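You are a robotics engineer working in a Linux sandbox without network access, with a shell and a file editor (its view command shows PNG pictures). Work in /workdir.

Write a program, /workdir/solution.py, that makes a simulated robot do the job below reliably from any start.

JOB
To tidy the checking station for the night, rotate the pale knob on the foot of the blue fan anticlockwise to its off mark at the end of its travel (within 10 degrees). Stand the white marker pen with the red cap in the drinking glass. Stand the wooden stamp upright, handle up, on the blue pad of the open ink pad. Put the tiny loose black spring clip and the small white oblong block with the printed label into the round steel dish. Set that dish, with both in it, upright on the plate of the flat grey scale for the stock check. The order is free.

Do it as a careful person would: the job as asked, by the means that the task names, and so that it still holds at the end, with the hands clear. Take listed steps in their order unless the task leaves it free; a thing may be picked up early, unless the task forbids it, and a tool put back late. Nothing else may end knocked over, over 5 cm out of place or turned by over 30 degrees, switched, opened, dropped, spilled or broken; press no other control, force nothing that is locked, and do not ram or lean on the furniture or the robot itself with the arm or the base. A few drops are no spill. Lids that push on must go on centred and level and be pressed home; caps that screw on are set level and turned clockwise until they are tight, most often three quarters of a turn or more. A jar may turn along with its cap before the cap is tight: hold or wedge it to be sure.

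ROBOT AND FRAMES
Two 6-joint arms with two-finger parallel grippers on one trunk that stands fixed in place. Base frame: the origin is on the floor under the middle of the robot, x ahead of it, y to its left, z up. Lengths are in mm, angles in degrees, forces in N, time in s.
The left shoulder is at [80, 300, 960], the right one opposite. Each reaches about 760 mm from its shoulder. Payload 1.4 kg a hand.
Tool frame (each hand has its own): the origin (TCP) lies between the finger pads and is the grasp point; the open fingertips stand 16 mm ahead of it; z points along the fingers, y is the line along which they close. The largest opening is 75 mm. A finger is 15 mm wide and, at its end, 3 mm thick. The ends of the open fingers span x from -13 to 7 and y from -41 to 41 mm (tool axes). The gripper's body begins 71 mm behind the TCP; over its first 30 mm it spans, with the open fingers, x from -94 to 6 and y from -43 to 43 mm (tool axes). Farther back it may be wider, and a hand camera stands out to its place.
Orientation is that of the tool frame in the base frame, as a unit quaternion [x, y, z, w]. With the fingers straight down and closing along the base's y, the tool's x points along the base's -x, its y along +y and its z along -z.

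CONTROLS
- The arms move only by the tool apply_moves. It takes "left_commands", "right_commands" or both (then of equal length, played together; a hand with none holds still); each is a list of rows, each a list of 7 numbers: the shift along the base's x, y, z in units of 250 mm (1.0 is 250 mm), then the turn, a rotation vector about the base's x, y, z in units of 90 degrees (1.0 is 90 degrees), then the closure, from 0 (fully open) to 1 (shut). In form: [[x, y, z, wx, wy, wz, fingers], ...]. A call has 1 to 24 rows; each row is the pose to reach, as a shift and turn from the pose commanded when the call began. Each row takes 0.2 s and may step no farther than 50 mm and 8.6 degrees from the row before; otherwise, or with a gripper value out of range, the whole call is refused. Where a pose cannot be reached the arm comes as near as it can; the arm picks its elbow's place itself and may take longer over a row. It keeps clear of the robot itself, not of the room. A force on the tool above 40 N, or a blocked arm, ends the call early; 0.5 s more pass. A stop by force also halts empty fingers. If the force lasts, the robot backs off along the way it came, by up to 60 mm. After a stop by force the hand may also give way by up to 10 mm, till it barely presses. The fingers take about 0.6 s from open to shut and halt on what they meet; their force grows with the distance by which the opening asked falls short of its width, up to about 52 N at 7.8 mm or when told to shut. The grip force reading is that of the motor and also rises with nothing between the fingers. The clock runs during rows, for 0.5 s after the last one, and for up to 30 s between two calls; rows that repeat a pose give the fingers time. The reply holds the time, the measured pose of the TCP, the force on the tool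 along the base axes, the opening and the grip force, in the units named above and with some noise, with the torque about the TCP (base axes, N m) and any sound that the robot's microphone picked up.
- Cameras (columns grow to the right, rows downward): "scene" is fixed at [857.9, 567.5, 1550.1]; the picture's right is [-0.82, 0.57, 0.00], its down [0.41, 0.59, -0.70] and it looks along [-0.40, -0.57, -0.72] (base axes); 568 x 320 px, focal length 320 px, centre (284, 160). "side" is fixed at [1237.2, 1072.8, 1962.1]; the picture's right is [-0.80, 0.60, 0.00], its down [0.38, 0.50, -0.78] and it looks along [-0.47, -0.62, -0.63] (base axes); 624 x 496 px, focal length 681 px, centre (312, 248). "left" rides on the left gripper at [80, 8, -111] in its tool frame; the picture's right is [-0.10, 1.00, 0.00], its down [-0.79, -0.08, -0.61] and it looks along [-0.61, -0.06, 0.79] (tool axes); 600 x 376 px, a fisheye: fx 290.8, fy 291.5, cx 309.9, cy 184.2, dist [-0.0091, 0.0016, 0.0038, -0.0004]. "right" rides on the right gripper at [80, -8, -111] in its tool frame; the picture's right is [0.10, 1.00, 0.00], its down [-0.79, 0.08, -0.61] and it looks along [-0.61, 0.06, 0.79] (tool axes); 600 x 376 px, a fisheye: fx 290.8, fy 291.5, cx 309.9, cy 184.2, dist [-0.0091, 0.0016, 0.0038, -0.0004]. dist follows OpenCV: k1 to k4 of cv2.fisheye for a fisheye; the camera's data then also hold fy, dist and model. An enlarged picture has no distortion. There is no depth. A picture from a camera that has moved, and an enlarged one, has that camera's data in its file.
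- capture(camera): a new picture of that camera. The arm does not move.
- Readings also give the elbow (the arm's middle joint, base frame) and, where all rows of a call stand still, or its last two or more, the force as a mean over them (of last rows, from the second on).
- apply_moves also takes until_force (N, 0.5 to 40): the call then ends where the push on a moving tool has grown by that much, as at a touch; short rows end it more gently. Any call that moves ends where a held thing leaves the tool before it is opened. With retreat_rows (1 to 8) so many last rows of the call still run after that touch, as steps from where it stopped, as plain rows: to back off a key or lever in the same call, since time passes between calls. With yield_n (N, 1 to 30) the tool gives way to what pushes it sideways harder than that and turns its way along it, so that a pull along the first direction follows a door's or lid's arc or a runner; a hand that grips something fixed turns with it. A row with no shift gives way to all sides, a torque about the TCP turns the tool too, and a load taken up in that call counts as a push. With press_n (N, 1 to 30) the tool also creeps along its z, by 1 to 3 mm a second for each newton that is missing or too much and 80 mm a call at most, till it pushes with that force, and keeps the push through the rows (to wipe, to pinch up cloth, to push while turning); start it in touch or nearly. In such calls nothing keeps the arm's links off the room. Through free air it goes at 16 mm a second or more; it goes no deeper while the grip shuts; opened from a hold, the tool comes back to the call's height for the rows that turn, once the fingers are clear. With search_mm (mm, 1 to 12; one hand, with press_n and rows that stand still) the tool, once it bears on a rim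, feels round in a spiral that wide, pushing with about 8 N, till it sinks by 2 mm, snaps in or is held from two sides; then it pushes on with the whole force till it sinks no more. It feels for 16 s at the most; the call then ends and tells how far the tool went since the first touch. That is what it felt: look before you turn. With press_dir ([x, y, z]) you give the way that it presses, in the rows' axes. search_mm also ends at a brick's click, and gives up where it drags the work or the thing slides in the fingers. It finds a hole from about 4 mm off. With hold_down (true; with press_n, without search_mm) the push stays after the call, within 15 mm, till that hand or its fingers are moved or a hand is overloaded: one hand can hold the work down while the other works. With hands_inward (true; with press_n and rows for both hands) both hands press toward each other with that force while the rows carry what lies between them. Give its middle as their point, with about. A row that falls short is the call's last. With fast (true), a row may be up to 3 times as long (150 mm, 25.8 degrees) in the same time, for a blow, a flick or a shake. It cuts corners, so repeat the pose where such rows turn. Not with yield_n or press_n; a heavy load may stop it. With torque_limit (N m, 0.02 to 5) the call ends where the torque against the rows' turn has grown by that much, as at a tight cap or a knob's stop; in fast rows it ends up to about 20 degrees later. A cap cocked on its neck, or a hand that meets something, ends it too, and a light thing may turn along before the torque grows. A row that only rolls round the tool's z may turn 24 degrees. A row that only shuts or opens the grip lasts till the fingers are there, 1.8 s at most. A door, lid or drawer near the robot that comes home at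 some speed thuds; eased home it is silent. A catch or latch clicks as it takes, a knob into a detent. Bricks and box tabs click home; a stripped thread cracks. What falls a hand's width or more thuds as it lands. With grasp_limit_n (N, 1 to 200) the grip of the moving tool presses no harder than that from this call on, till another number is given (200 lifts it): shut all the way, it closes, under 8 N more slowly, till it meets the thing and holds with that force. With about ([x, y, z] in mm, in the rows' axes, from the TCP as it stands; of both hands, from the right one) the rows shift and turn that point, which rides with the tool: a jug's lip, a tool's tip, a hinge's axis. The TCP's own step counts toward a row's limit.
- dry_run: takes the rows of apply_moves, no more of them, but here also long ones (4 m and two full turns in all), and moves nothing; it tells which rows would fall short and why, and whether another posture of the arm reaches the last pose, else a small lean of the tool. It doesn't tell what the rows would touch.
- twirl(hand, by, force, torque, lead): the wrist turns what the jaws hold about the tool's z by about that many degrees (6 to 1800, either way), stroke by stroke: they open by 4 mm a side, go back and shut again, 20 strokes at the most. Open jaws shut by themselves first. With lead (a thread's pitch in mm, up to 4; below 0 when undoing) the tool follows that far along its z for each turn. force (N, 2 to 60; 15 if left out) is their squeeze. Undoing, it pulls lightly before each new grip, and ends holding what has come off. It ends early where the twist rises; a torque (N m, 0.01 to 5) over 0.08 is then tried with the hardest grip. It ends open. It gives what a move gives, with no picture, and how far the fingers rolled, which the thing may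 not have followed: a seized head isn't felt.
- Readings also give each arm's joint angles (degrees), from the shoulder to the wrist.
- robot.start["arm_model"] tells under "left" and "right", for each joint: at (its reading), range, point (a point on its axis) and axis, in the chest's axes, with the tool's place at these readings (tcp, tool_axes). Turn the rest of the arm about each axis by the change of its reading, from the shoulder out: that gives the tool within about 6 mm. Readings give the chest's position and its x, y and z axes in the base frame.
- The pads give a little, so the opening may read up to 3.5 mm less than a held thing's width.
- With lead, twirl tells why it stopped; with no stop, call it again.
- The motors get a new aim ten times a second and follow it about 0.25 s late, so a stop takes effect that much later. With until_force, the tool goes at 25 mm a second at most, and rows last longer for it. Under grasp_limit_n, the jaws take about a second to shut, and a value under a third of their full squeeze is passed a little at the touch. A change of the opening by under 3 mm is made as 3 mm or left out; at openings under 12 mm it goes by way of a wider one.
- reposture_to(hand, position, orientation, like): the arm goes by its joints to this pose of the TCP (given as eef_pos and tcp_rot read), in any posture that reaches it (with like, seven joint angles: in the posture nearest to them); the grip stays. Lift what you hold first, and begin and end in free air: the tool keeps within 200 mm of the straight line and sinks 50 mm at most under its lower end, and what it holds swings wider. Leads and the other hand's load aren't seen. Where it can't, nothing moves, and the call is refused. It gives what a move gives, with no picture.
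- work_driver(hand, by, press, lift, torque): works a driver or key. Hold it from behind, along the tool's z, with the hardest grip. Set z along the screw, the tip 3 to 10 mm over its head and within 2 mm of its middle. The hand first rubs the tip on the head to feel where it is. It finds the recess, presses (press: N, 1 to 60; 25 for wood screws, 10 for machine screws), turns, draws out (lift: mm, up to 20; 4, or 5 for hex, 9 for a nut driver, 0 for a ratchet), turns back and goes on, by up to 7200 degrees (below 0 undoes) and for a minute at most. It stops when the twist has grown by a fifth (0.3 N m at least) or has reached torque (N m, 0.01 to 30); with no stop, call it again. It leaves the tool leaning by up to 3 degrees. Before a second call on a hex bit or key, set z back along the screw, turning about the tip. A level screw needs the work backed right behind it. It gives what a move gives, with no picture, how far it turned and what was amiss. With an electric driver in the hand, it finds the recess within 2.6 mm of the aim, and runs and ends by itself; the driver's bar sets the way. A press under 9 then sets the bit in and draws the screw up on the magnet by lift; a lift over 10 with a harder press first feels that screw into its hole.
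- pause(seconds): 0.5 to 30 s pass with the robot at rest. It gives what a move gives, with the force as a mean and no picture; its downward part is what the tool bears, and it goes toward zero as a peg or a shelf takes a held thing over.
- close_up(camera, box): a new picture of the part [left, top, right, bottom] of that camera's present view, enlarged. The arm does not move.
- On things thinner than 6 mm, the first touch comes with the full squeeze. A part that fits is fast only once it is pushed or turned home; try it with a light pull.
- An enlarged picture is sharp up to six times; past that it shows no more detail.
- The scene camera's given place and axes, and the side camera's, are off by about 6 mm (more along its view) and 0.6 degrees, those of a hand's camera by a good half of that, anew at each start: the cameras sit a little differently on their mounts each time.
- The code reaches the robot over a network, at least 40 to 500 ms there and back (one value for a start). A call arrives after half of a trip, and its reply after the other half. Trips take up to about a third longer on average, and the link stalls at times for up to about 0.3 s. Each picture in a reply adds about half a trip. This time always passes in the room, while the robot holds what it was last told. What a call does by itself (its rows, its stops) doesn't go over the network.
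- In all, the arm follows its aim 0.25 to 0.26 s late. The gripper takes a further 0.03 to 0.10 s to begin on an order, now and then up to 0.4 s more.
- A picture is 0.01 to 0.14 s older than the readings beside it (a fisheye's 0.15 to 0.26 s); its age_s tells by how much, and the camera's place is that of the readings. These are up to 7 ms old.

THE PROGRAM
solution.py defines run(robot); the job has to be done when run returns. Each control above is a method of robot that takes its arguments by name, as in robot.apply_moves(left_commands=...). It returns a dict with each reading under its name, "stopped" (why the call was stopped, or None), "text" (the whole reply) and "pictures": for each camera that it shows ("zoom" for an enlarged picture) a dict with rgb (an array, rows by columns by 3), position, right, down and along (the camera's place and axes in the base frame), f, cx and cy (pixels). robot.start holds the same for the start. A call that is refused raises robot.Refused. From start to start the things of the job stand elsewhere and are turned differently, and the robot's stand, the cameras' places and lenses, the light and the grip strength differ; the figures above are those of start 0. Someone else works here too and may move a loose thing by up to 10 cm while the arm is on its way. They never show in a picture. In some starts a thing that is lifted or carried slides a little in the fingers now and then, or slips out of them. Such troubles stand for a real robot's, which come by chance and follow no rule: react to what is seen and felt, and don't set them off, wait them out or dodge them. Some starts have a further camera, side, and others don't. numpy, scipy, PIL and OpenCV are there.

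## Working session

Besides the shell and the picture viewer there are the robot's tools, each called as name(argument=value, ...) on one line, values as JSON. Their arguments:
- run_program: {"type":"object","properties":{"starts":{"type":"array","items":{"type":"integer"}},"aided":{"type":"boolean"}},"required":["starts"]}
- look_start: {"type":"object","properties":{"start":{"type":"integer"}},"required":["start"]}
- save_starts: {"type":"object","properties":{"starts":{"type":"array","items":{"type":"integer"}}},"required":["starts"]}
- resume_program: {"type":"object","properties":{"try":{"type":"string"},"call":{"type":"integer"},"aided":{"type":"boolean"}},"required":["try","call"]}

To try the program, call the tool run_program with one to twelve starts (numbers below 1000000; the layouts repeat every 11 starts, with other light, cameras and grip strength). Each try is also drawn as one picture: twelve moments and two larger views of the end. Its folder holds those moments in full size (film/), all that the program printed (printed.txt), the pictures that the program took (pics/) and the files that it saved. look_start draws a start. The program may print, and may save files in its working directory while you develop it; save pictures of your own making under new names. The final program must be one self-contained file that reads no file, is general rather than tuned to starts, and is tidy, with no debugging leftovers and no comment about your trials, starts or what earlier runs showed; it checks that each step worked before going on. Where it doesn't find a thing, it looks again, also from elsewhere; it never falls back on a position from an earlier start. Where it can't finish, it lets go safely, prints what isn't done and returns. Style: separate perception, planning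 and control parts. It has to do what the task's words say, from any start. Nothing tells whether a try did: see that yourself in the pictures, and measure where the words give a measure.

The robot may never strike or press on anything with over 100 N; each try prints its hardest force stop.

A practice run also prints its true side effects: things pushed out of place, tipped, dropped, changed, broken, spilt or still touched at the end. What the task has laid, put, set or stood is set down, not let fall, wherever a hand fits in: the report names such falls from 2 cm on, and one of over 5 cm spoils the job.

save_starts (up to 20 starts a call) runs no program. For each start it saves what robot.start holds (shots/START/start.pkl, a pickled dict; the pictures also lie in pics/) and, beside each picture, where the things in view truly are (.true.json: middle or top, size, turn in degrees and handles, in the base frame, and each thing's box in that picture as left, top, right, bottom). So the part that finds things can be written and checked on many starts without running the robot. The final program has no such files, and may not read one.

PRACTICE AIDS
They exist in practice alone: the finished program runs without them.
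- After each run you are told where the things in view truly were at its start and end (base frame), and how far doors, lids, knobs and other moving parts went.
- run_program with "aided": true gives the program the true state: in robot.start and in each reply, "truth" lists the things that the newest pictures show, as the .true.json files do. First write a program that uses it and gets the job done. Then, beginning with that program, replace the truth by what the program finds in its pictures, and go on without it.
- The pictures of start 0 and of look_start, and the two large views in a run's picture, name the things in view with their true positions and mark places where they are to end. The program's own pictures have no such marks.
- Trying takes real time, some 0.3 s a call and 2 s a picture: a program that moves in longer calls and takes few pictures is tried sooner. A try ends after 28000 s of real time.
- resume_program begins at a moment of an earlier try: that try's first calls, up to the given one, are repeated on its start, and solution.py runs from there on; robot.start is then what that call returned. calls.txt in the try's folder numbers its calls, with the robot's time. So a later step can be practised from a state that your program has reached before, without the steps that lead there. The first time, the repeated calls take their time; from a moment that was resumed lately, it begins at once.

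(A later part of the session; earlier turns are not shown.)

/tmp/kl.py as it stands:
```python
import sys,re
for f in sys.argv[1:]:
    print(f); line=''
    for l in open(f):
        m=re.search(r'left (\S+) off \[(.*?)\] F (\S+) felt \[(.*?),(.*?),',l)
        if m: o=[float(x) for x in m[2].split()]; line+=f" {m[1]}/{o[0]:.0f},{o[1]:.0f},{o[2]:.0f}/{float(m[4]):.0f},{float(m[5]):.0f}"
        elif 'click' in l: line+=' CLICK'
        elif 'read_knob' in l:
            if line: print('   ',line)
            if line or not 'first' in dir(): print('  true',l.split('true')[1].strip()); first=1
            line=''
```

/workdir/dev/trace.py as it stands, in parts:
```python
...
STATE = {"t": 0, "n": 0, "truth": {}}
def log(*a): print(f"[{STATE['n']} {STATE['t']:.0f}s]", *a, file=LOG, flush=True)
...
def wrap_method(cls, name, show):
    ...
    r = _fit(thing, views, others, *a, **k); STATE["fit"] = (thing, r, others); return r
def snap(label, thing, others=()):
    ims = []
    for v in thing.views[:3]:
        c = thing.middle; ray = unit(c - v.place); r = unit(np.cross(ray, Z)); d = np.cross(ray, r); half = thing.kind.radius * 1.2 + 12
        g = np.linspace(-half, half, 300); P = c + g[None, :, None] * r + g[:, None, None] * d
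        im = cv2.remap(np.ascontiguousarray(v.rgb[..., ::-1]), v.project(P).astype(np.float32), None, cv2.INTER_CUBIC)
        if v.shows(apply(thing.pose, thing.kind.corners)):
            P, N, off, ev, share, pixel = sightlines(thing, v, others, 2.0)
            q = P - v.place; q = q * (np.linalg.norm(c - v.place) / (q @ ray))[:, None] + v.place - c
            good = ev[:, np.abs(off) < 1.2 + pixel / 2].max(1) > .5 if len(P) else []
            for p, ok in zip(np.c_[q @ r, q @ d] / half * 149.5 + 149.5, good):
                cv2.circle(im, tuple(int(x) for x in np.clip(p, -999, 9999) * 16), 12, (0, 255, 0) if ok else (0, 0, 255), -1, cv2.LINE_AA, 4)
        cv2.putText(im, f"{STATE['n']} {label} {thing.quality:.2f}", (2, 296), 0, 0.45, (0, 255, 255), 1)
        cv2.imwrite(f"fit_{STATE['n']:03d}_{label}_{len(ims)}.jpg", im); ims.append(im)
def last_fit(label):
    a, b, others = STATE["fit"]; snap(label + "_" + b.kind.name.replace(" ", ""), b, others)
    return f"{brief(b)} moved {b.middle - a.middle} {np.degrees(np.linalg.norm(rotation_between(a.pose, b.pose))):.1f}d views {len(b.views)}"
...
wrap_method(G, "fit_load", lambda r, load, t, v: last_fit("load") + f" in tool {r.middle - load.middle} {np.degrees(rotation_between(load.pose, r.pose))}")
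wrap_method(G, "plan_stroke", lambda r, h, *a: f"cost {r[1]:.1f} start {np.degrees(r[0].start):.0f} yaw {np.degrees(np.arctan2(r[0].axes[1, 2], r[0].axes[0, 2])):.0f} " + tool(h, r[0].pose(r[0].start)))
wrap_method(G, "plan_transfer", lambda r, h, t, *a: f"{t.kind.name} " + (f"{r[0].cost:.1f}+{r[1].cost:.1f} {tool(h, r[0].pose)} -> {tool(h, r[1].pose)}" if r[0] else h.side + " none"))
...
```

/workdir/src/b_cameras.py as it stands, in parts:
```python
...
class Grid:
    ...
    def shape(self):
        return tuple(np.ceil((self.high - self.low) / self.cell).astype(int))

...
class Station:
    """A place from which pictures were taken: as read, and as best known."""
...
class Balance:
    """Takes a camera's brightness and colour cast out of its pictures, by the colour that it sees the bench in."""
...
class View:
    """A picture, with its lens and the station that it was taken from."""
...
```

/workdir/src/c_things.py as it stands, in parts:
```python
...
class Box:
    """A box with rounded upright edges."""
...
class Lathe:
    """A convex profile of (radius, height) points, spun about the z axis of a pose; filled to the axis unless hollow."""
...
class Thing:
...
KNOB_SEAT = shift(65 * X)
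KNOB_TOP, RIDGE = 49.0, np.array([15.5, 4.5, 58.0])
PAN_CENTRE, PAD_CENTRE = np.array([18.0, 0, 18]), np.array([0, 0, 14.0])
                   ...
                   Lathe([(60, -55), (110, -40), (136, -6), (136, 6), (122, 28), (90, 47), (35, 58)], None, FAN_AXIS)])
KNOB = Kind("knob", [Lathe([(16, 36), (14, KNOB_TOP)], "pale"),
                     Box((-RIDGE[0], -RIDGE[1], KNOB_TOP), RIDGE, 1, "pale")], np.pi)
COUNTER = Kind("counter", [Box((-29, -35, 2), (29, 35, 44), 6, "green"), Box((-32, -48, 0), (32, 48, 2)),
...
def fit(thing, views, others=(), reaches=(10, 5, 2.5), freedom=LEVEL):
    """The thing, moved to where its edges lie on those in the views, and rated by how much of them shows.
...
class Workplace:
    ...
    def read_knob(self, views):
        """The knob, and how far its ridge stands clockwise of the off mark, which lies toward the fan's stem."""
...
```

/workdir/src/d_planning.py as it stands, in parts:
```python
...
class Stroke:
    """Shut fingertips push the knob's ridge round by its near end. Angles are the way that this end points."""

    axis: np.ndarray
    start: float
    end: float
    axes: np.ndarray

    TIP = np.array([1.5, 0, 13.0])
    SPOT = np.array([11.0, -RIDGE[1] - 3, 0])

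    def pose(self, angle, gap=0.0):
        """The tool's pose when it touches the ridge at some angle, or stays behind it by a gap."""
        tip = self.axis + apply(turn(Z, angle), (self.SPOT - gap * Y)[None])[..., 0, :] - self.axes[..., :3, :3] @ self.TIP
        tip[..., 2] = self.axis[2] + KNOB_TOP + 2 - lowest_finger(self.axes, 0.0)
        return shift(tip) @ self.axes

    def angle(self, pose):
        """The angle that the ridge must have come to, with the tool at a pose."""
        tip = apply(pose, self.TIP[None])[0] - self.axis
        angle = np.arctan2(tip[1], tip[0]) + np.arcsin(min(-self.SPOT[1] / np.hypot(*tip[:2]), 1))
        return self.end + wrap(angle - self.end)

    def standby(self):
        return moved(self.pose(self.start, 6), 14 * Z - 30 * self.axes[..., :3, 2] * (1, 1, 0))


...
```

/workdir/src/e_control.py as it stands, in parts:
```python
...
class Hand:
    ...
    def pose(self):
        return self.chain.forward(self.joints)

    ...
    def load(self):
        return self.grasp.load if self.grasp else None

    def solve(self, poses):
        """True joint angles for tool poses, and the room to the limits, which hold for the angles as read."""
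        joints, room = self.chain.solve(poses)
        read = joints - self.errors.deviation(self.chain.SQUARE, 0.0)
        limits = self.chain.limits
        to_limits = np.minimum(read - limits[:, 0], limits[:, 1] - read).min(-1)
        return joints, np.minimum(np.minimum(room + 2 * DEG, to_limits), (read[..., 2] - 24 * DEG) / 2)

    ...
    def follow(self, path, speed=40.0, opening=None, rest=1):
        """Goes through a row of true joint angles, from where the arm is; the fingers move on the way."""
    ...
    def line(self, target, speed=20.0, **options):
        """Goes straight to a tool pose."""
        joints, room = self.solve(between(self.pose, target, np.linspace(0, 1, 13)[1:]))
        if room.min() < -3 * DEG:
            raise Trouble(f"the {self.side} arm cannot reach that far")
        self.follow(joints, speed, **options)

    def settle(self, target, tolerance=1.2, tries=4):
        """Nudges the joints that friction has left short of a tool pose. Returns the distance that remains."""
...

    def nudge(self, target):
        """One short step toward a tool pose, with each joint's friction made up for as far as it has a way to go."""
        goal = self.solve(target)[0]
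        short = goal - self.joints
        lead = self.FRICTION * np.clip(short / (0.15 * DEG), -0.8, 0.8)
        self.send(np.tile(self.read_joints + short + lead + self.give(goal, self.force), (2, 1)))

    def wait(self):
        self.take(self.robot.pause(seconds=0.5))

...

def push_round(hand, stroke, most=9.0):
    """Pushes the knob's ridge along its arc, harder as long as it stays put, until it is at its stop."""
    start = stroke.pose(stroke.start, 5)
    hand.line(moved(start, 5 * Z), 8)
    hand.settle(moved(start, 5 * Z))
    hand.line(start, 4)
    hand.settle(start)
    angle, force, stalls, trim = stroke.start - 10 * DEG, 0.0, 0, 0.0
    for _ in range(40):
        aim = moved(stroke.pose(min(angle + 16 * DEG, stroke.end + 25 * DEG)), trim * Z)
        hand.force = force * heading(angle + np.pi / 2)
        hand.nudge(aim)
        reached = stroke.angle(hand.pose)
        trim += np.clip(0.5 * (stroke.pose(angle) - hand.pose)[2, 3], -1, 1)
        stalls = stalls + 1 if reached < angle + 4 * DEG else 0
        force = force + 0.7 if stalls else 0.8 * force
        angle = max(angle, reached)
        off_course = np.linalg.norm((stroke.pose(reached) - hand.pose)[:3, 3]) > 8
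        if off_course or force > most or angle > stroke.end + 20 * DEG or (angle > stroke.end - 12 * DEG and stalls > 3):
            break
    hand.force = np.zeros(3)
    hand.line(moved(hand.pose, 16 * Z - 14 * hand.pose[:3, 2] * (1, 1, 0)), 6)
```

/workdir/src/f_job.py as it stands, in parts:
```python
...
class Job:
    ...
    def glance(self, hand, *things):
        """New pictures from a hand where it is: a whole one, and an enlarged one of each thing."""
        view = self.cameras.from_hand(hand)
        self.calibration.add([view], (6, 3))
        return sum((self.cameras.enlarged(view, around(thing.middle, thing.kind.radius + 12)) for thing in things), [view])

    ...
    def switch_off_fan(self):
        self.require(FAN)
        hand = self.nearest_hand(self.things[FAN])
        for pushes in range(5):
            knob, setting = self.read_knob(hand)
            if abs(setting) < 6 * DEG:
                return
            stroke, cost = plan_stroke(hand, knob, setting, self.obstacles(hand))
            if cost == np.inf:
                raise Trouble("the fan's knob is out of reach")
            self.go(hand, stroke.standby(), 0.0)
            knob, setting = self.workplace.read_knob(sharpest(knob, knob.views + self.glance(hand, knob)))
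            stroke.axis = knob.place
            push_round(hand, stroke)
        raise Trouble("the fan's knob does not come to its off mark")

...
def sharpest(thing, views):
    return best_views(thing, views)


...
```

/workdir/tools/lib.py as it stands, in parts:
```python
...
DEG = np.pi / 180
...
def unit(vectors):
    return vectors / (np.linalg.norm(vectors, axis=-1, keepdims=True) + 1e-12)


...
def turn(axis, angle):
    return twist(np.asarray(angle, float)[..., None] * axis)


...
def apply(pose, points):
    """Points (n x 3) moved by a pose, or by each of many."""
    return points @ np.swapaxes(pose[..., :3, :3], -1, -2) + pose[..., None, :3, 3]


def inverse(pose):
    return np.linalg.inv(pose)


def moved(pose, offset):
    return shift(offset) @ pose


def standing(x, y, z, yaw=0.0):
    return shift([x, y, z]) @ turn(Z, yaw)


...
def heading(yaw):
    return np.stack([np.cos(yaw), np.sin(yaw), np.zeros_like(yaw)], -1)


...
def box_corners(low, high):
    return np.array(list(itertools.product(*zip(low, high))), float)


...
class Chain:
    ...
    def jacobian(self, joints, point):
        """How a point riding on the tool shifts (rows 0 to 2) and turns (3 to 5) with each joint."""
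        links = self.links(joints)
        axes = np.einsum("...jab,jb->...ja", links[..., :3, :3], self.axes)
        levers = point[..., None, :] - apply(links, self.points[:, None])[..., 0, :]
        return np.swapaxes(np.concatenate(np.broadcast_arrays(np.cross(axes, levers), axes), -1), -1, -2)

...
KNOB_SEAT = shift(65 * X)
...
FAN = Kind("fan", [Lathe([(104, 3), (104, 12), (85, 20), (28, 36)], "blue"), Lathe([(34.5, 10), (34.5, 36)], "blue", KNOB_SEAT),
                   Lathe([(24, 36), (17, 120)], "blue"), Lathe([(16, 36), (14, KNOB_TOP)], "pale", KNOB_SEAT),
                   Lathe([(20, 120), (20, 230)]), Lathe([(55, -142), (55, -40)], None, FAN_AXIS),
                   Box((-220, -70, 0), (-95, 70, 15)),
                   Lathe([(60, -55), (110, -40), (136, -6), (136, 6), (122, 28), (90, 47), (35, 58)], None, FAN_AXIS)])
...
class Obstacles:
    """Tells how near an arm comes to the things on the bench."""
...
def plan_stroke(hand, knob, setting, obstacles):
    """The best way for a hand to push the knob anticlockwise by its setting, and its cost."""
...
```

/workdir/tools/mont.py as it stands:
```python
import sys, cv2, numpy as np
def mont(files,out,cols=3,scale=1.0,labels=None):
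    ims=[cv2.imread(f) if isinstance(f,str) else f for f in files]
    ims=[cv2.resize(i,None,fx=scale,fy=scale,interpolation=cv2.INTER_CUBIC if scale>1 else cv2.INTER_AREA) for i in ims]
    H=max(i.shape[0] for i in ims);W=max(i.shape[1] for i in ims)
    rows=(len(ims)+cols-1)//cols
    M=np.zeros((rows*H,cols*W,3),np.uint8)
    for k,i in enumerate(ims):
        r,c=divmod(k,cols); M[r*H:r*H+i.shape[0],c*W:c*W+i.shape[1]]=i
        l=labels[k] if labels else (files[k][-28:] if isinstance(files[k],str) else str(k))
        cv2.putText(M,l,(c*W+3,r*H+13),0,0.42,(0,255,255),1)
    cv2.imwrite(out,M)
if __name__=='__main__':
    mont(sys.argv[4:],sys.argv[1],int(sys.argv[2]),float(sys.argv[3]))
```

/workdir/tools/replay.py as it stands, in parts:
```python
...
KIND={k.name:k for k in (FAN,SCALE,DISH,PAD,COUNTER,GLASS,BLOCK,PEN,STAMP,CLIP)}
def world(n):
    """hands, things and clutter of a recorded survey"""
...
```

```bash
cd /workdir && python - <<'E'
p='src/c_things.py'; s=open(p).read()
s=s.replace("KNOB_TOP, RIDGE = 49.0, np.array([15.5, 4.5, 58.0])","KNOB_TOP, RIDGE = 50.0, np.array([15.5, 4.5, 61.3])")
s=s.replace('''[Lathe([(16, 36), (14, KNOB_TOP)], "pale"),
                     Box((-RIDGE[0], -RIDGE[1], KNOB_TOP), RIDGE, 1, "pale")], np.pi)''','''[Lathe([(15.8, 36), (14, KNOB_TOP)], "grey"),
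                     Box((-RIDGE[0], -RIDGE[1], KNOB_TOP), RIDGE, 2, "grey")], np.pi)''')
open(p,'w').write(s)
p='src/d_planning.py'; s=open(p).read()
s=s.replace("KNOB_TOP + 2 - lowest_finger","KNOB_TOP + 4.5 - lowest_finger").replace("TIP = np.array([1.5, 0, 13.0])","TIP = np.array([2.0, 0, 13.0])").replace("-RIDGE[1] - 3, 0]","-RIDGE[1] - 3.5, 0]")
s=s.replace("tip = self.axis + apply(turn(Z, angle), (self.SPOT - gap * Y)[None])[..., 0, :] - self.axes[..., :3, :3] @ self.TIP","tip = self.axis + turn(Z, angle)[..., :3, :3] @ (self.SPOT - gap * Y) - self.axes[..., :3, :3] @ self.TIP")
open(p,'w').write(s)
p='src/e_control.py'; s=open(p).read()
i=s.index("    def nudge("); j=s.index("    def wait(")
s=s[:i]+s[j:]
i=s.index("def push_round")
s=s[:i]+'''def push_round(hand, stroke):
    """Pushes the knob's ridge along its arc, harder as long as it stays put, until it is at its stop."""
    start = stroke.pose(stroke.start, 5)
    hand.line(moved(start, 4 * Z), 6)
    hand.line(start, 3)
    hand.settle(start)
    angle, force, stalls = stroke.start - 10 * DEG, 0.8, 0
    while force < 7 and angle < stroke.end + 8 * DEG and (stalls < 2 or angle < stroke.end - 15 * DEG):
        arc = np.linspace(angle, min(angle + 24 * DEG, stroke.end + 16 * DEG), 4)[1:]
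        hand.force = force * heading(arc[0] + np.pi / 2)
        hand.follow(hand.solve(stroke.pose(arc))[0], 3)
        reached = stroke.angle(hand.pose)
        if np.linalg.norm((stroke.pose(reached) - hand.pose)[:3, 3]) > 7:
            break
        stalls = stalls + 1 if reached < angle + 7 * DEG else 0
        force = force + 1.0 if stalls else 0.7 * force
        angle = max(angle, reached)
    hand.force = np.zeros(3)
    hand.line(moved(hand.pose, 10 * Z - 22 * hand.pose[:3, 2] * (1, 1, 0)), 6)
'''
open(p,'w').write(s)
p='src/f_job.py'; s=open(p).read()
s=s.replace('''            knob, setting = self.workplace.read_knob(sharpest(knob, knob.views + self.glance(hand, knob)))
            stroke.axis = knob.place
''','''            views = sharpest(knob, self.glance(hand, knob))
            across = np.array([np.r_[unit(np.cross(knob.middle - views[0].place, Z)), 0, 0, 0], np.r_[Z, 0, 0, 0]])
            stroke.axis = fit(knob, views, (), (5, 3, 2), across).place
''')
open(p,'w').write(s)
p='dev/trace.py'; s=open(p).read()
s=s.replace('''def snap(label, thing, others=()):
''','''def snap(label, thing, others=()):
    pickle.dump(dict(kind=thing.kind.name, pose=thing.pose, before=STATE["fit"][0].pose, others=[(o.kind.name, o.pose) for o in others], truth=dict(STATE["truth"]),
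                     views=[dict(png=cv2.imencode(".png", v.rgb)[1], clear=np.packbits(v.clear > .5), focal=v.focal, centre=v.centre, bend=v.bend, pose=v.station.pose, offset=v.balance.offset) for v in thing.views]),
                open(f"fit_{STATE['n']:03d}_{label}.pkl", "wb"))
''')
s=s.replace('''wrap_method(G, "plan_stroke"''','''_push = push_round
def push_round(hand, stroke):
    log("standby", last_fit("standby")); _push(hand, stroke)
wrap_method(G, "plan_stroke"''')
open(p,'w').write(s)
E
cat >> tools/replay.py <<'E'
KIND['knob']=KNOB
def load_fit(path):
    d=pickle.load(open(path,'rb')); views=[]
    for e in d['views']:
        v=View.__new__(View); v.rgb=cv2.imdecode(e['png'],1); v.size=np.array(v.rgb.shape[1::-1]); v.clear=np.unpackbits(e['clear'])[:v.rgb[...,0].size].reshape(v.rgb.shape[:2]).astype(np.float32)
        v.focal,v.centre,v.bend=e['focal'],e['centre'],e['bend']; v.station=Station(e['pose'],e['pose']); v.balance=Balance(); v.balance.offset=e['offset']; views.append(v)
    k=KIND[d['kind']]
    return Thing(k,d['pose']),Thing(k,d['before']),views,[Thing(KIND[n],p) for n,p in d['others']],d['truth']
E
python build.py trace
```

```text
(no output)
```

run_program(starts=[100,104,105], aided=true)

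```text
start 100: the program ran to its end; ended at 1632 s after 944 calls; force stops 0; side effects: none; picture: runs/009_start100/film.png
truly, at the start (base frame, mm): desk fan speed dial middle [743.0, -127.0, 807.0], turned to 80.0 degrees (shut 0.0, open 120.0); marker pen middle [410.0, 225.0, 769.0], turned -171.0 degrees; tumbler middle [702.0, 205.0, 806.0], turned -127.0 degrees; rubber stamp middle [528.0, 242.0, 799.0], turned -83.0 degrees; ink pad top [481.0, 113.0, 774.0], turned -88.0 degrees; spare clip middle [652.0, 0.0, 767.0], turned -90.0 degrees; steel parts dish middle [428.0, -282.0, 781.0], turned 170.0 degrees; LED driver middle [572.0, -198.0, 771.0], turned 103.0 degrees; check scale pan top [503.0, -50.0, 778.0], turned -90.0 degrees; check scale tare button middle [399.0, -105.0, 779.0], slid to -0.0 (shut 0.0, open 2.0); ink pad middle [517.0, 114.0, 768.0], turned -88.0 degrees; check scale middle [485.0, -50.0, 769.0], turned -90.0 degrees; spring clip middle [683.0, 473.0, 783.0], turned to -0.0 degrees (shut 0.0, open 145.0); downlight housing middle [665.0, 550.0, 780.0], turned -77.0 degrees; housing's polybag middle [682.0, 538.0, 775.0]; desk fan middle [783.0, -184.0, 959.0], turned -145.0 degrees
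truly, at the end (base frame, mm): desk fan speed dial middle [743.0, -127.0, 807.0], turned to 0.0 degrees (shut 0.0, open 120.0); marker pen middle [714.0, 192.0, 836.0], turned 135.0 degrees; tumbler middle [702.0, 205.0, 806.0], turned -127.0 degrees; rubber stamp middle [478.0, 109.0, 813.0], turned -71.0 degrees; ink pad top [481.0, 112.0, 774.0], turned -88.0 degrees; spare clip middle [652.0, 0.0, 767.0], turned -90.0 degrees; steel parts dish middle [503.0, -53.0, 799.0], turned -166.0 degrees; LED driver middle [485.0, -59.0, 803.0], turned -116.0 degrees; check scale pan top [503.0, -50.0, 778.0], turned -90.0 degrees; check scale tare button middle [399.0, -105.0, 779.0], slid to -0.0 (shut 0.0, open 2.0)
truly, parts that move: desk fan speed dial turns from 0 (shut) to 120 (open) degrees: 80 at the start, 0 to 80 on the way, 0 at the end; check scale tare button slides from 0 (shut) to 2 (open) mm: -0 at the start, -0 to -0 on the way, -0 at the end; spring clip turns from 0 (shut) to 145 (open) degrees: -0 at the start, -0 to -0 on the way, -0 at the end; desk fan vanes turns from 0 (shut) to 180 (open) degrees: 26191.7 at the start, 26191.7 to 728647 on the way, 728647 at the end; clear key slides from 0 (shut) to 7 (open) mm: -0 at the start, -0 to -0 on the way, -0 at the end; spring clip turns from 0 (shut) to 145 (open) degrees: -0 at the start, -0 to -0 on the way, -0 at the end; spring clip turns from 0 (shut) to 145 (open) degrees: -0 at the start, -0 to -0 on the way, -0 at the end; count key slides from 0 (shut) to 7 (open) mm: -0 at the start, -0 to -0 on the way, -0 at the end
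block the block is not where it was
block the block is nowhere to be seen
clip the clip is no longer where it was
clip the clip is no longer where it was
pen the fingers missed the pen
pen the pen is not where it was
block the block is nowhere to be seen
block the block is nowhere to be seen
clip the clip is no longer where it was
clip the clip is no longer where it was
block the block is nowhere to be seen
block the block is not where it was
clip the clip is no longer where it was
clip the clip is no longer where it was
block the block is nowhere to be seen
block the block is nowhere to be seen
clip the clip is no longer where it was
clip the clip is no longer where it was

start 104: the program ran to its end; ended at 3730 s after 2029 calls; force stops 0; side effects: stamp tipped; rubber stamp was let fall 4 cm into its place; picture: runs/009_start104/film.png
truly, at the start (base frame, mm): desk fan speed dial middle [743.0, -127.0, 807.0], turned to 80.0 degrees (shut 0.0, open 120.0); marker pen middle [426.0, 263.0, 769.0], turned -143.0 degrees; tumbler middle [672.0, 127.0, 806.0], turned 114.0 degrees; rubber stamp middle [439.0, 363.0, 799.0], turned -65.0 degrees; ink pad top [443.0, 116.0, 774.0], turned -76.0 degrees; spare clip middle [652.0, 0.0, 767.0], turned -90.0 degrees; steel parts dish middle [470.0, -282.0, 781.0], turned 75.0 degrees; LED driver middle [600.0, -230.0, 771.0], turned -90.0 degrees; check scale pan top [503.0, -50.0, 778.0], turned -90.0 degrees; check scale tare button middle [399.0, -105.0, 779.0], slid to -0.0 (shut 0.0, open 2.0); ink pad middle [478.0, 125.0, 768.0], turned -76.0 degrees; check scale middle [485.0, -50.0, 769.0], turned -90.0 degrees; spring clip middle [683.0, 473.0, 783.0], turned to -0.0 degrees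 (shut 0.0, open 145.0); downlight housing middle [665.0, 550.0, 780.0], turned -77.0 degrees; housing's polybag middle [682.0, 538.0, 775.0]; desk fan middle [783.0, -184.0, 959.0], turned -145.0 degrees
truly, at the end (base frame, mm): desk fan speed dial middle [743.0, -127.0, 807.0], turned to 0.0 degrees (shut 0.0, open 120.0); marker pen middle [668.0, 138.0, 831.0], turned -67.0 degrees; tumbler middle [672.0, 127.0, 806.0], turned 114.0 degrees; rubber stamp middle [492.0, 138.0, 784.0], turned -80.0 degrees; ink pad top [443.0, 116.0, 774.0], turned -75.0 degrees; spare clip middle [633.0, 99.0, 767.0], turned -93.0 degrees; steel parts dish middle [511.0, -39.0, 799.0], turned 103.0 degrees; LED driver middle [499.0, -23.0, 803.0], turned -81.0 degrees; check scale pan top [503.0, -50.0, 778.0], turned -90.0 degrees; check scale tare button middle [399.0, -105.0, 779.0], slid to -0.0 (shut 0.0, open 2.0); ink pad middle [478.0, 125.0, 768.0], turned -75.0 degrees
truly, parts that move: desk fan speed dial turns from 0 (shut) to 120 (open) degrees: 80 at the start, 0 to 80 on the way, 0 at the end; check scale tare button slides from 0 (shut) to 2 (open) mm: -0 at the start, -0 to -0 on the way, -0 at the end; spring clip turns from 0 (shut) to 145 (open) degrees: -0 at the start, -0 to -0 on the way, -0 at the end; desk fan vanes turns from 0 (shut) to 180 (open) degrees: 26090.6 at the start, 26090.6 to 6.95184e+06 on the way, 6.95184e+06 at the end; clear key slides from 0 (shut) to 7 (open) mm: -0 at the start, -0 to -0 on the way, -0 at the end; spring clip turns from 0 (shut) to 145 (open) degrees: -0 at the start, -0 to -0 on the way, -0 at the end; spring clip turns from 0 (shut) to 145 (open) degrees: -0 at the start, -0 to -0 on the way, -0 at the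 end; count key slides from 0 (shut) to 7 (open) mm: -0 at the start, -0 to -0 on the way, -0 at the end
knob the fan's knob does not come to its off mark
knob the fan's knob does not come to its off mark
dish the dish is not where it was
block the block is not where it was
block the block is nowhere to be seen
clip the clip is no longer where it was
clip the clip is not where it was
stamp the stamp is not where it was
stamp the stamp is nowhere to be seen
knob the fan's knob does not come to its off mark
knob the fan's knob does not come to its off mark
block the block is nowhere to be seen
block the block is nowhere to be seen
clip the clip is nowhere to be seen
clip the clip is nowhere to be seen
stamp the stamp is nowhere to be seen
stamp the stamp is nowhere to be seen
knob the fan's knob does not come to its off mark
block the block is nowhere to be seen
block the block is nowhere to be seen
clip the clip is nowhere to be seen
clip the clip is nowhere to be seen
stamp the stamp is nowhere to be seen
stamp the stamp is nowhere to be seen
block the block is nowhere to be seen
block the block is nowhere to be seen
clip the clip is nowhere to be seen
clip the clip is nowhere to be seen
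stamp the stamp is nowhere to be seen
stamp the stamp is nowhere to be seen

start 105: the program ran to its end; ended at 1947 s after 1192 calls; force stops 0; side effects: none; picture: runs/009_start105/film.png
truly, at the start (base frame, mm): desk fan speed dial middle [693.0, -277.0, 807.0], turned to 80.0 degrees (shut 0.0, open 120.0); marker pen middle [330.0, 20.0, 769.0], turned -90.0 degrees; tumbler middle [620.0, 123.0, 806.0], turned 99.0 degrees; crate stand middle [102.0, 1765.0, 305.0], turned -90.0 degrees; rubber stamp middle [328.0, 184.0, 799.0], turned -111.0 degrees; ink pad top [431.0, 54.0, 774.0], turned -89.0 degrees; spare clip middle [602.0, -150.0, 767.0], turned -90.0 degrees; steel parts dish middle [376.0, -414.0, 781.0], turned -113.0 degrees; LED driver middle [527.0, -369.0, 771.0], turned -94.0 degrees; check scale pan top [453.0, -200.0, 778.0], turned -90.0 degrees; check scale tare button middle [349.0, -255.0, 779.0], slid to -0.0 (shut 0.0, open 2.0); check scale middle [435.0, -200.0, 769.0], turned -90.0 degrees; spring clip middle [633.0, 323.0, 783.0], turned to -0.0 degrees (shut 0.0, open 145.0); downlight housing middle [615.0, 400.0, 780.0], turned -77.0 degrees; housing's polybag middle [632.0, 388.0, 775.0]; ink pad middle [467.0, 55.0, 768.0], turned -89.0 degrees
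truly, at the end (base frame, mm): desk fan speed dial middle [693.0, -277.0, 807.0], turned to 0.0 degrees (shut 0.0, open 120.0); marker pen middle [602.0, 133.0, 836.0], turned 150.0 degrees; tumbler middle [620.0, 123.0, 806.0], turned 99.0 degrees; crate stand middle [102.0, 1765.0, 305.0], turned -90.0 degrees; rubber stamp middle [427.0, 60.0, 813.0], turned -89.0 degrees; ink pad top [431.0, 54.0, 774.0], turned -89.0 degrees; spare clip middle [430.0, -224.0, 799.0], turned 25.0 degrees; steel parts dish middle [451.0, -199.0, 799.0], turned -86.0 degrees; LED driver middle [471.0, -199.0, 803.0], turned 120.0 degrees; check scale pan top [453.0, -200.0, 778.0], turned -90.0 degrees; check scale tare button middle [349.0, -255.0, 779.0], slid to -0.0 (shut 0.0, open 2.0); check scale middle [435.0, -200.0, 769.0], turned -90.0 degrees; spring clip middle [597.0, 477.0, 783.0], turned to -0.0 degrees (shut 0.0, open 145.0); downlight housing middle [615.0, 400.0, 780.0], turned -77.0 degrees
truly, parts that move: desk fan speed dial turns from 0 (shut) to 120 (open) degrees: 80 at the start, -0 to 80 on the way, 0 at the end; check scale tare button slides from 0 (shut) to 2 (open) mm: -0 at the start, -0 to -0 on the way, -0 at the end; spring clip turns from 0 (shut) to 145 (open) degrees: -0 at the start, -0 to -0 on the way, -0 at the end; clear key slides from 0 (shut) to 7 (open) mm: -0 at the start, -0 to -0 on the way, -0 at the end; count key slides from 0 (shut) to 7 (open) mm: -0 at the start, -0 to -0 on the way, -0 at the end; desk fan vanes turns from 0 (shut) to 180 (open) degrees: 26166.4 at the start, 26166.4 to 4.02128e+06 on the way, 4.02128e+06 at the end; spring clip turns from 0 (shut) to 145 (open) degrees: -0 at the start, -0 to -0 on the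 way, -0 at the end; spring clip turns from 0 (shut) to 145 (open) degrees: -0 at the start, -0 to -0 on the way, -0 at the end
knob the fan's knob does not come to its off mark
knob the fan's knob does not come to its off mark
dish the dish is not where it was
clip the clip is not where it was
clip the clip is nowhere to be seen
knob the fan's knob does not come to its off mark
clip the clip is nowhere to be seen
clip the clip is nowhere to be seen
clip the clip is nowhere to be seen
```

```bash
cd /workdir; grep -h "read_knob" runs/009_start10[045]/log.txt | sed 's/.*yaw/yaw/' | awk '{printf "%s/%s/%s ", $5,$7,$9} END{print ""}'; python /tmp/kl.py runs/009_start10[045]/log.txt | cut -c1-260 | awk 'NR<6 || /start/ {c=0} c++<7'; python tools/mont.py v/a.png 6 0.8 $(ls runs/009_start104/fit_*knob*jpg | head -6)  $(ls runs/009_start105/fit_*knob*jpg | head -6) $(ls runs/009_start10[045]/fit_*standby*jpg | awk -F/ 'c[$2]++<2')
```

```text
q0.98/84.8/80.0 q0.98/58.3/59.9 q0.99/59.0/60.0 q0.98/34.9/34.1 q0.97/0.5/0.0 q0.99/77.7/80.0 q0.99/59.4/59.7 q0.99/58.9/59.8 q0.99/59.5/59.8 q0.99/57.3/59.8 q0.99/58.8/59.9 q0.99/59.6/59.8 q0.99/59.5/59.7 q0.99/59.4/59.8 q0.99/59.4/59.8 q0.99/58.3/60.0 q0.99/58.6/59.8 q0.99/58.7/59.9 q0.99/59.1/59.9 q0.99/58.8/59.9 q0.99/58.8/59.9 q0.99/58.8/59.8 q0.99/59.1/59.9 q0.99/59.2/59.9 q0.99/59.0/59.9 q0.99/58.3/60.0 q0.99/59.3/59.9 q0.99/59.2/59.9 q0.99/59.4/59.9 q0.99/59.1/59.9 q0.99/59.3/60.0 q0.99/59.2/59.9 q0.99/58.2/59.9 q0.98/43.3/41.1 q0.99/-5.8/0.0 q0.99/72.8/80.0 q0.98/65.4/71.0 q1.00/55.6/59.9 q1.00/56.0/59.8 q1.00/57.1/59.9 q1.00/56.6/59.9 q1.00/56.8/59.9 q1.00/57.2/59.9 q1.00/56.8/59.9 q1.00/56.8/59.9 q0.99/56.7/60.0 q0.99/58.9/59.9 q0.99/57.3/59.9 q0.99/57.8/59.9 q0.99/57.5/59.9 q0.99/-4.7/0.0 
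runs/009_start100/log.txt
  true 80.0
     75/-0,-0,0/2,3 CLICK 54/0,0,-1/-9,-2 51/1,3,-4/-5,0 49/1,4,-4/-10,-2 38/1,8,-3/-6,0
  true 59.9
     55/-0,-1,-1/-7,-2 52/0,0,-4/-9,-1 49/1,2,-4/-8,-1 45/1,3,-3/-10,-1 40/1,4,-3/-11,-1 27/-1,8,-3/-8,-1
  true 60.0
     51/-0,-0,4/-7,-1 27/-0,1,5/-7,-2 -18/-2,2,6/-11,-3
  true 34.1
     20/0,-0,5/-8,-3 -1/-0,0,5/-8,-3 CLICK -17/-1,1,6/-9,-4
  true 0.0
runs/009_start104/log.txt
     79/-1,-1,-1/-4,0 79/0,0,-0/-6,-2 77/1,1,-0/-7,0 69/1,2,-0/-7,0 CLICK 51/0,1,-2/-8,-1 50/1,2,-3/-10,-1 49/1,2,-3/-12,-1 48/1,2,-3/-12,-2 45/1,3,-3/-11,-1 33/-0,8,-1/-6,1
  true 59.7
     55/0,0,-0/-8,-2 54/1,1,-4/-10,-2 53/1,2,-4/-14,-3 52/1,2,-3/-10,-1 51/1,3,-3/-10,-1 50/1,2,-3/-10,0 45/1,3,-3/-12,-1 33/-0,8,-1/-10,-0
  true 59.8
     56/-0,-1,-0/-9,-2 54/-0,-0,-4/-2,1 53/-0,-1,-5/-12,-3 52/-0,-1,-5/-8,-0 51/-0,-1,-4/-12,-2 50/-0,-1,-4/-9,-0 49/-0,-1,-4/-13,-0 48/0,-1,-4/-12,-1
  true 59.8
runs/009_start105/log.txt
     84/1,0,-1/-6,2 74/-0,-0,-3/-4,2 74/0,0,-2/-6,1 72/0,0,-2/-9,1 70/1,1,-2/-9,3 69/1,1,-2/-9,2 68/2,2,-2/-9,3 67/2,2,-2/-11,3
  true 71.0
     CLICK 61/-0,-1,1/-7,-0 65/-0,-0,-2/-10,0 66/-0,-0,-3/-10,1 63/0,0,-2/-10,0 62/0,0,-2/-13,1 60/1,1,-1/-12,2 61/1,1,-1/-12,3 60/1,1,-1/-14,3
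  true 59.9
     65/-1,-1,-3/-8,-0 64/-0,-0,-2/-8,2 61/-0,-0,-1/-10,1 61/1,1,-1/-11,3 60/1,1,-1/-10,2 57/1,2,-0/-12,3 56/2,3,0/-13,2
  true 59.8
```

View /workdir/v/a.png

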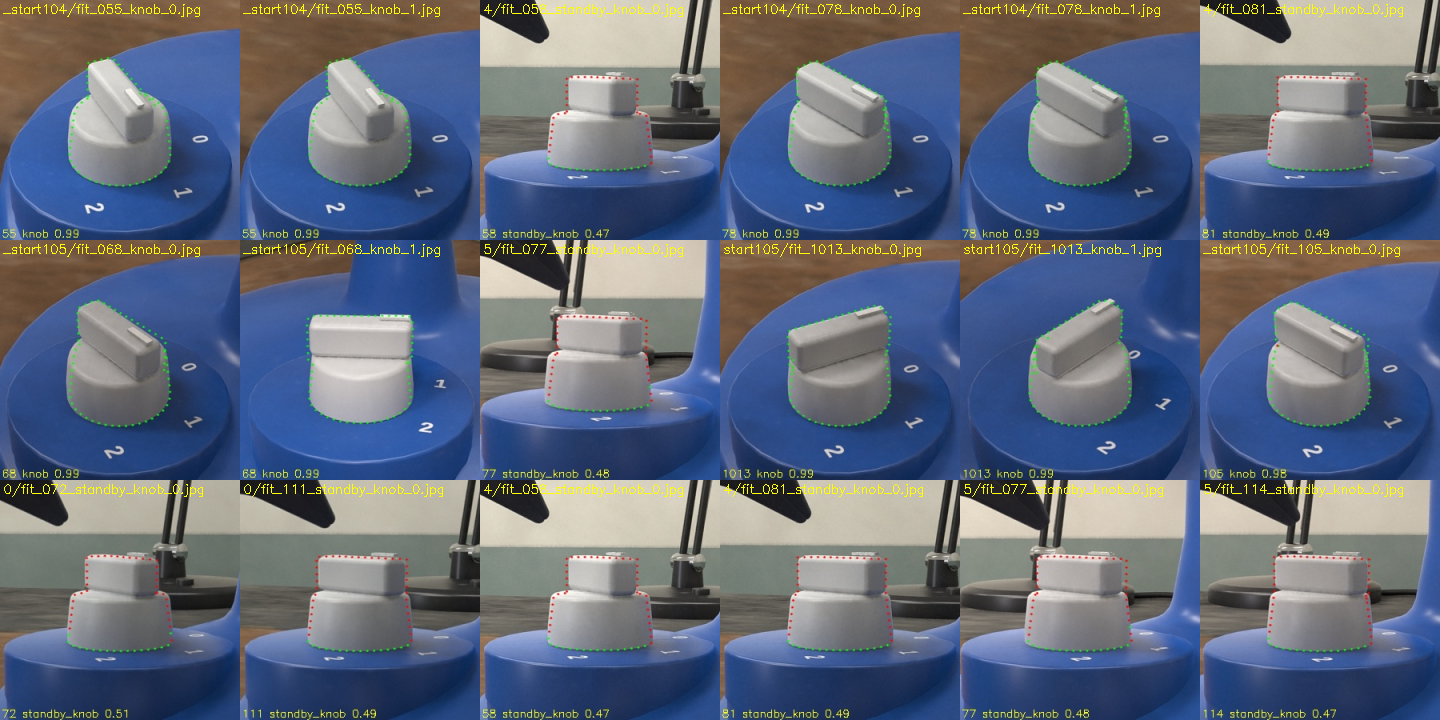

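```bash
cd /workdir && cat > /tmp/p6.py <<'E'
import sys; sys.path.insert(0,'/workdir/tools')
from replay import *
for n in sys.argv[1:]:
    hands,T,cl=world(n); h=hands['right']; ob=Obstacles(T.values(),cl)
    knob=Thing(KNOB,T[FAN].pose@KNOB_SEAT@turn(Z,-60*DEG))
    s,c=plan_stroke(h,knob,60*DEG,ob); P=s.pose(s.start)
    print(n,'y axis',P[:3,1],'x axis',P[:3,0])
    R=inverse(standing(*knob.place,s.start))
    print(apply(R@P,box_corners((-7,-3,16),(6,3,16))[::2]).round(1))
    J=h.chain.jacobian(h.solve(P)[0],P[:3,3])[:3]/1000; C=J@np.diag(1/h.STIFFNESS)@J.T*1000; w,v=np.linalg.eigh(C); print('N/mm',1/w,v.T.round(2).tolist())
E
python /tmp/p6.py 104 105; grep -h "standby" runs/009_start10[045]/log.txt | head -8 | cut -c1-140
```

```text
104 y axis [-0.26  0.7  -0.66] x axis [-0.24 -0.71 -0.66]
[[ 4.7 -4.5 67. ]
 [ 1.5 -7.7 63.1]
 [14.4 -3.6 58.5]
 [11.2 -6.8 54.5]]
N/mm [2.29 0.13 0.1 ] [[0.94, 0.17, -0.3], [-0.21, 0.97, -0.11], [0.28, 0.17, 0.95]]
105 y axis [-0.01  0.75 -0.66] x axis [-0.47 -0.59 -0.66]
[[ 6.  -2.8 67. ]
 [ 2.  -4.9 63.1]
 [15.6 -4.8 58.5]
 [11.6 -6.9 54.5]]
N/mm [1.59 0.17 0.13] [[0.91, -0.14, -0.39], [0.03, 0.96, -0.27], [0.41, 0.24, 0.88]]
[72 142s] standby knob [ 726.2 -130.9  760.6] yaw -140 tilt 0 q0.51 moved [ 0.  -0.1  0.6] 0.0d views 1
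[111 205s] standby knob [ 725.8 -130.6  760.6] yaw -113 tilt 0 q0.49 moved [-0.1  0.4  0.6] 0.0d views 1
[148 267s] standby knob [ 726.  -130.5  760.6] yaw -114 tilt 0 q0.48 moved [-0.2  0.5  0.6] 0.0d views 1
[181 323s] standby knob [ 726.  -130.4  760.7] yaw -90 tilt 0 q0.48 moved [-0.2  0.6  0.7] 0.0d views 1
[58 112s] standby knob [ 748.7 -101.6  760.8] yaw -132 tilt 0 q0.47 moved [-0.1  0.2  0.8] 0.0d views 1
[81 155s] standby knob [ 748.9 -101.5  760.9] yaw -114 tilt 0 q0.49 moved [-0.1  0.2  0.9] 0.0d views 1
[111 200s] standby knob [ 748.7 -101.6  760.9] yaw 67 tilt 0 q0.49 moved [-0.1  0.3  0.9] 0.0d views 1
[139 245s] standby knob [ 748.5 -101.4  760.9] yaw -114 tilt 0 q0.49 moved [-0.1  0.3  0.9] 0.0d views 1
```

```bash
cd /workdir && ls && wc -l src/*.py dev/*.py tools/*.py && ls runs
```

```text
build.py
dev
pics
runs
shots
solution.py
src
start0
tools
v
   245 src/a_geometry.py
   375 src/b_cameras.py
   497 src/c_things.py
   330 src/d_planning.py
   198 src/e_control.py
   279 src/f_job.py
     1 dev/knob.py
    41 dev/survey.py
    88 dev/trace.py
    27 tools/cam.py
    45 tools/dev.py
    27 tools/fitm.py
    32 tools/kin.py
  1930 tools/lib.py
    14 tools/mont.py
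   132 tools/replay.py
    84 tools/sfm.py
    14 tools/tab.py
  4359 total
002_start0
003_start0
004_start0
004_start1
004_start11
005_start0
006_start0
007_start100
007_start101
007_start102
007_start103
007_start104
007_start105
007_start106
007_start107
007_start108
007_start109
007_start110
008_start100
008_start104
008_start105
009_start100
009_start104
009_start105
```

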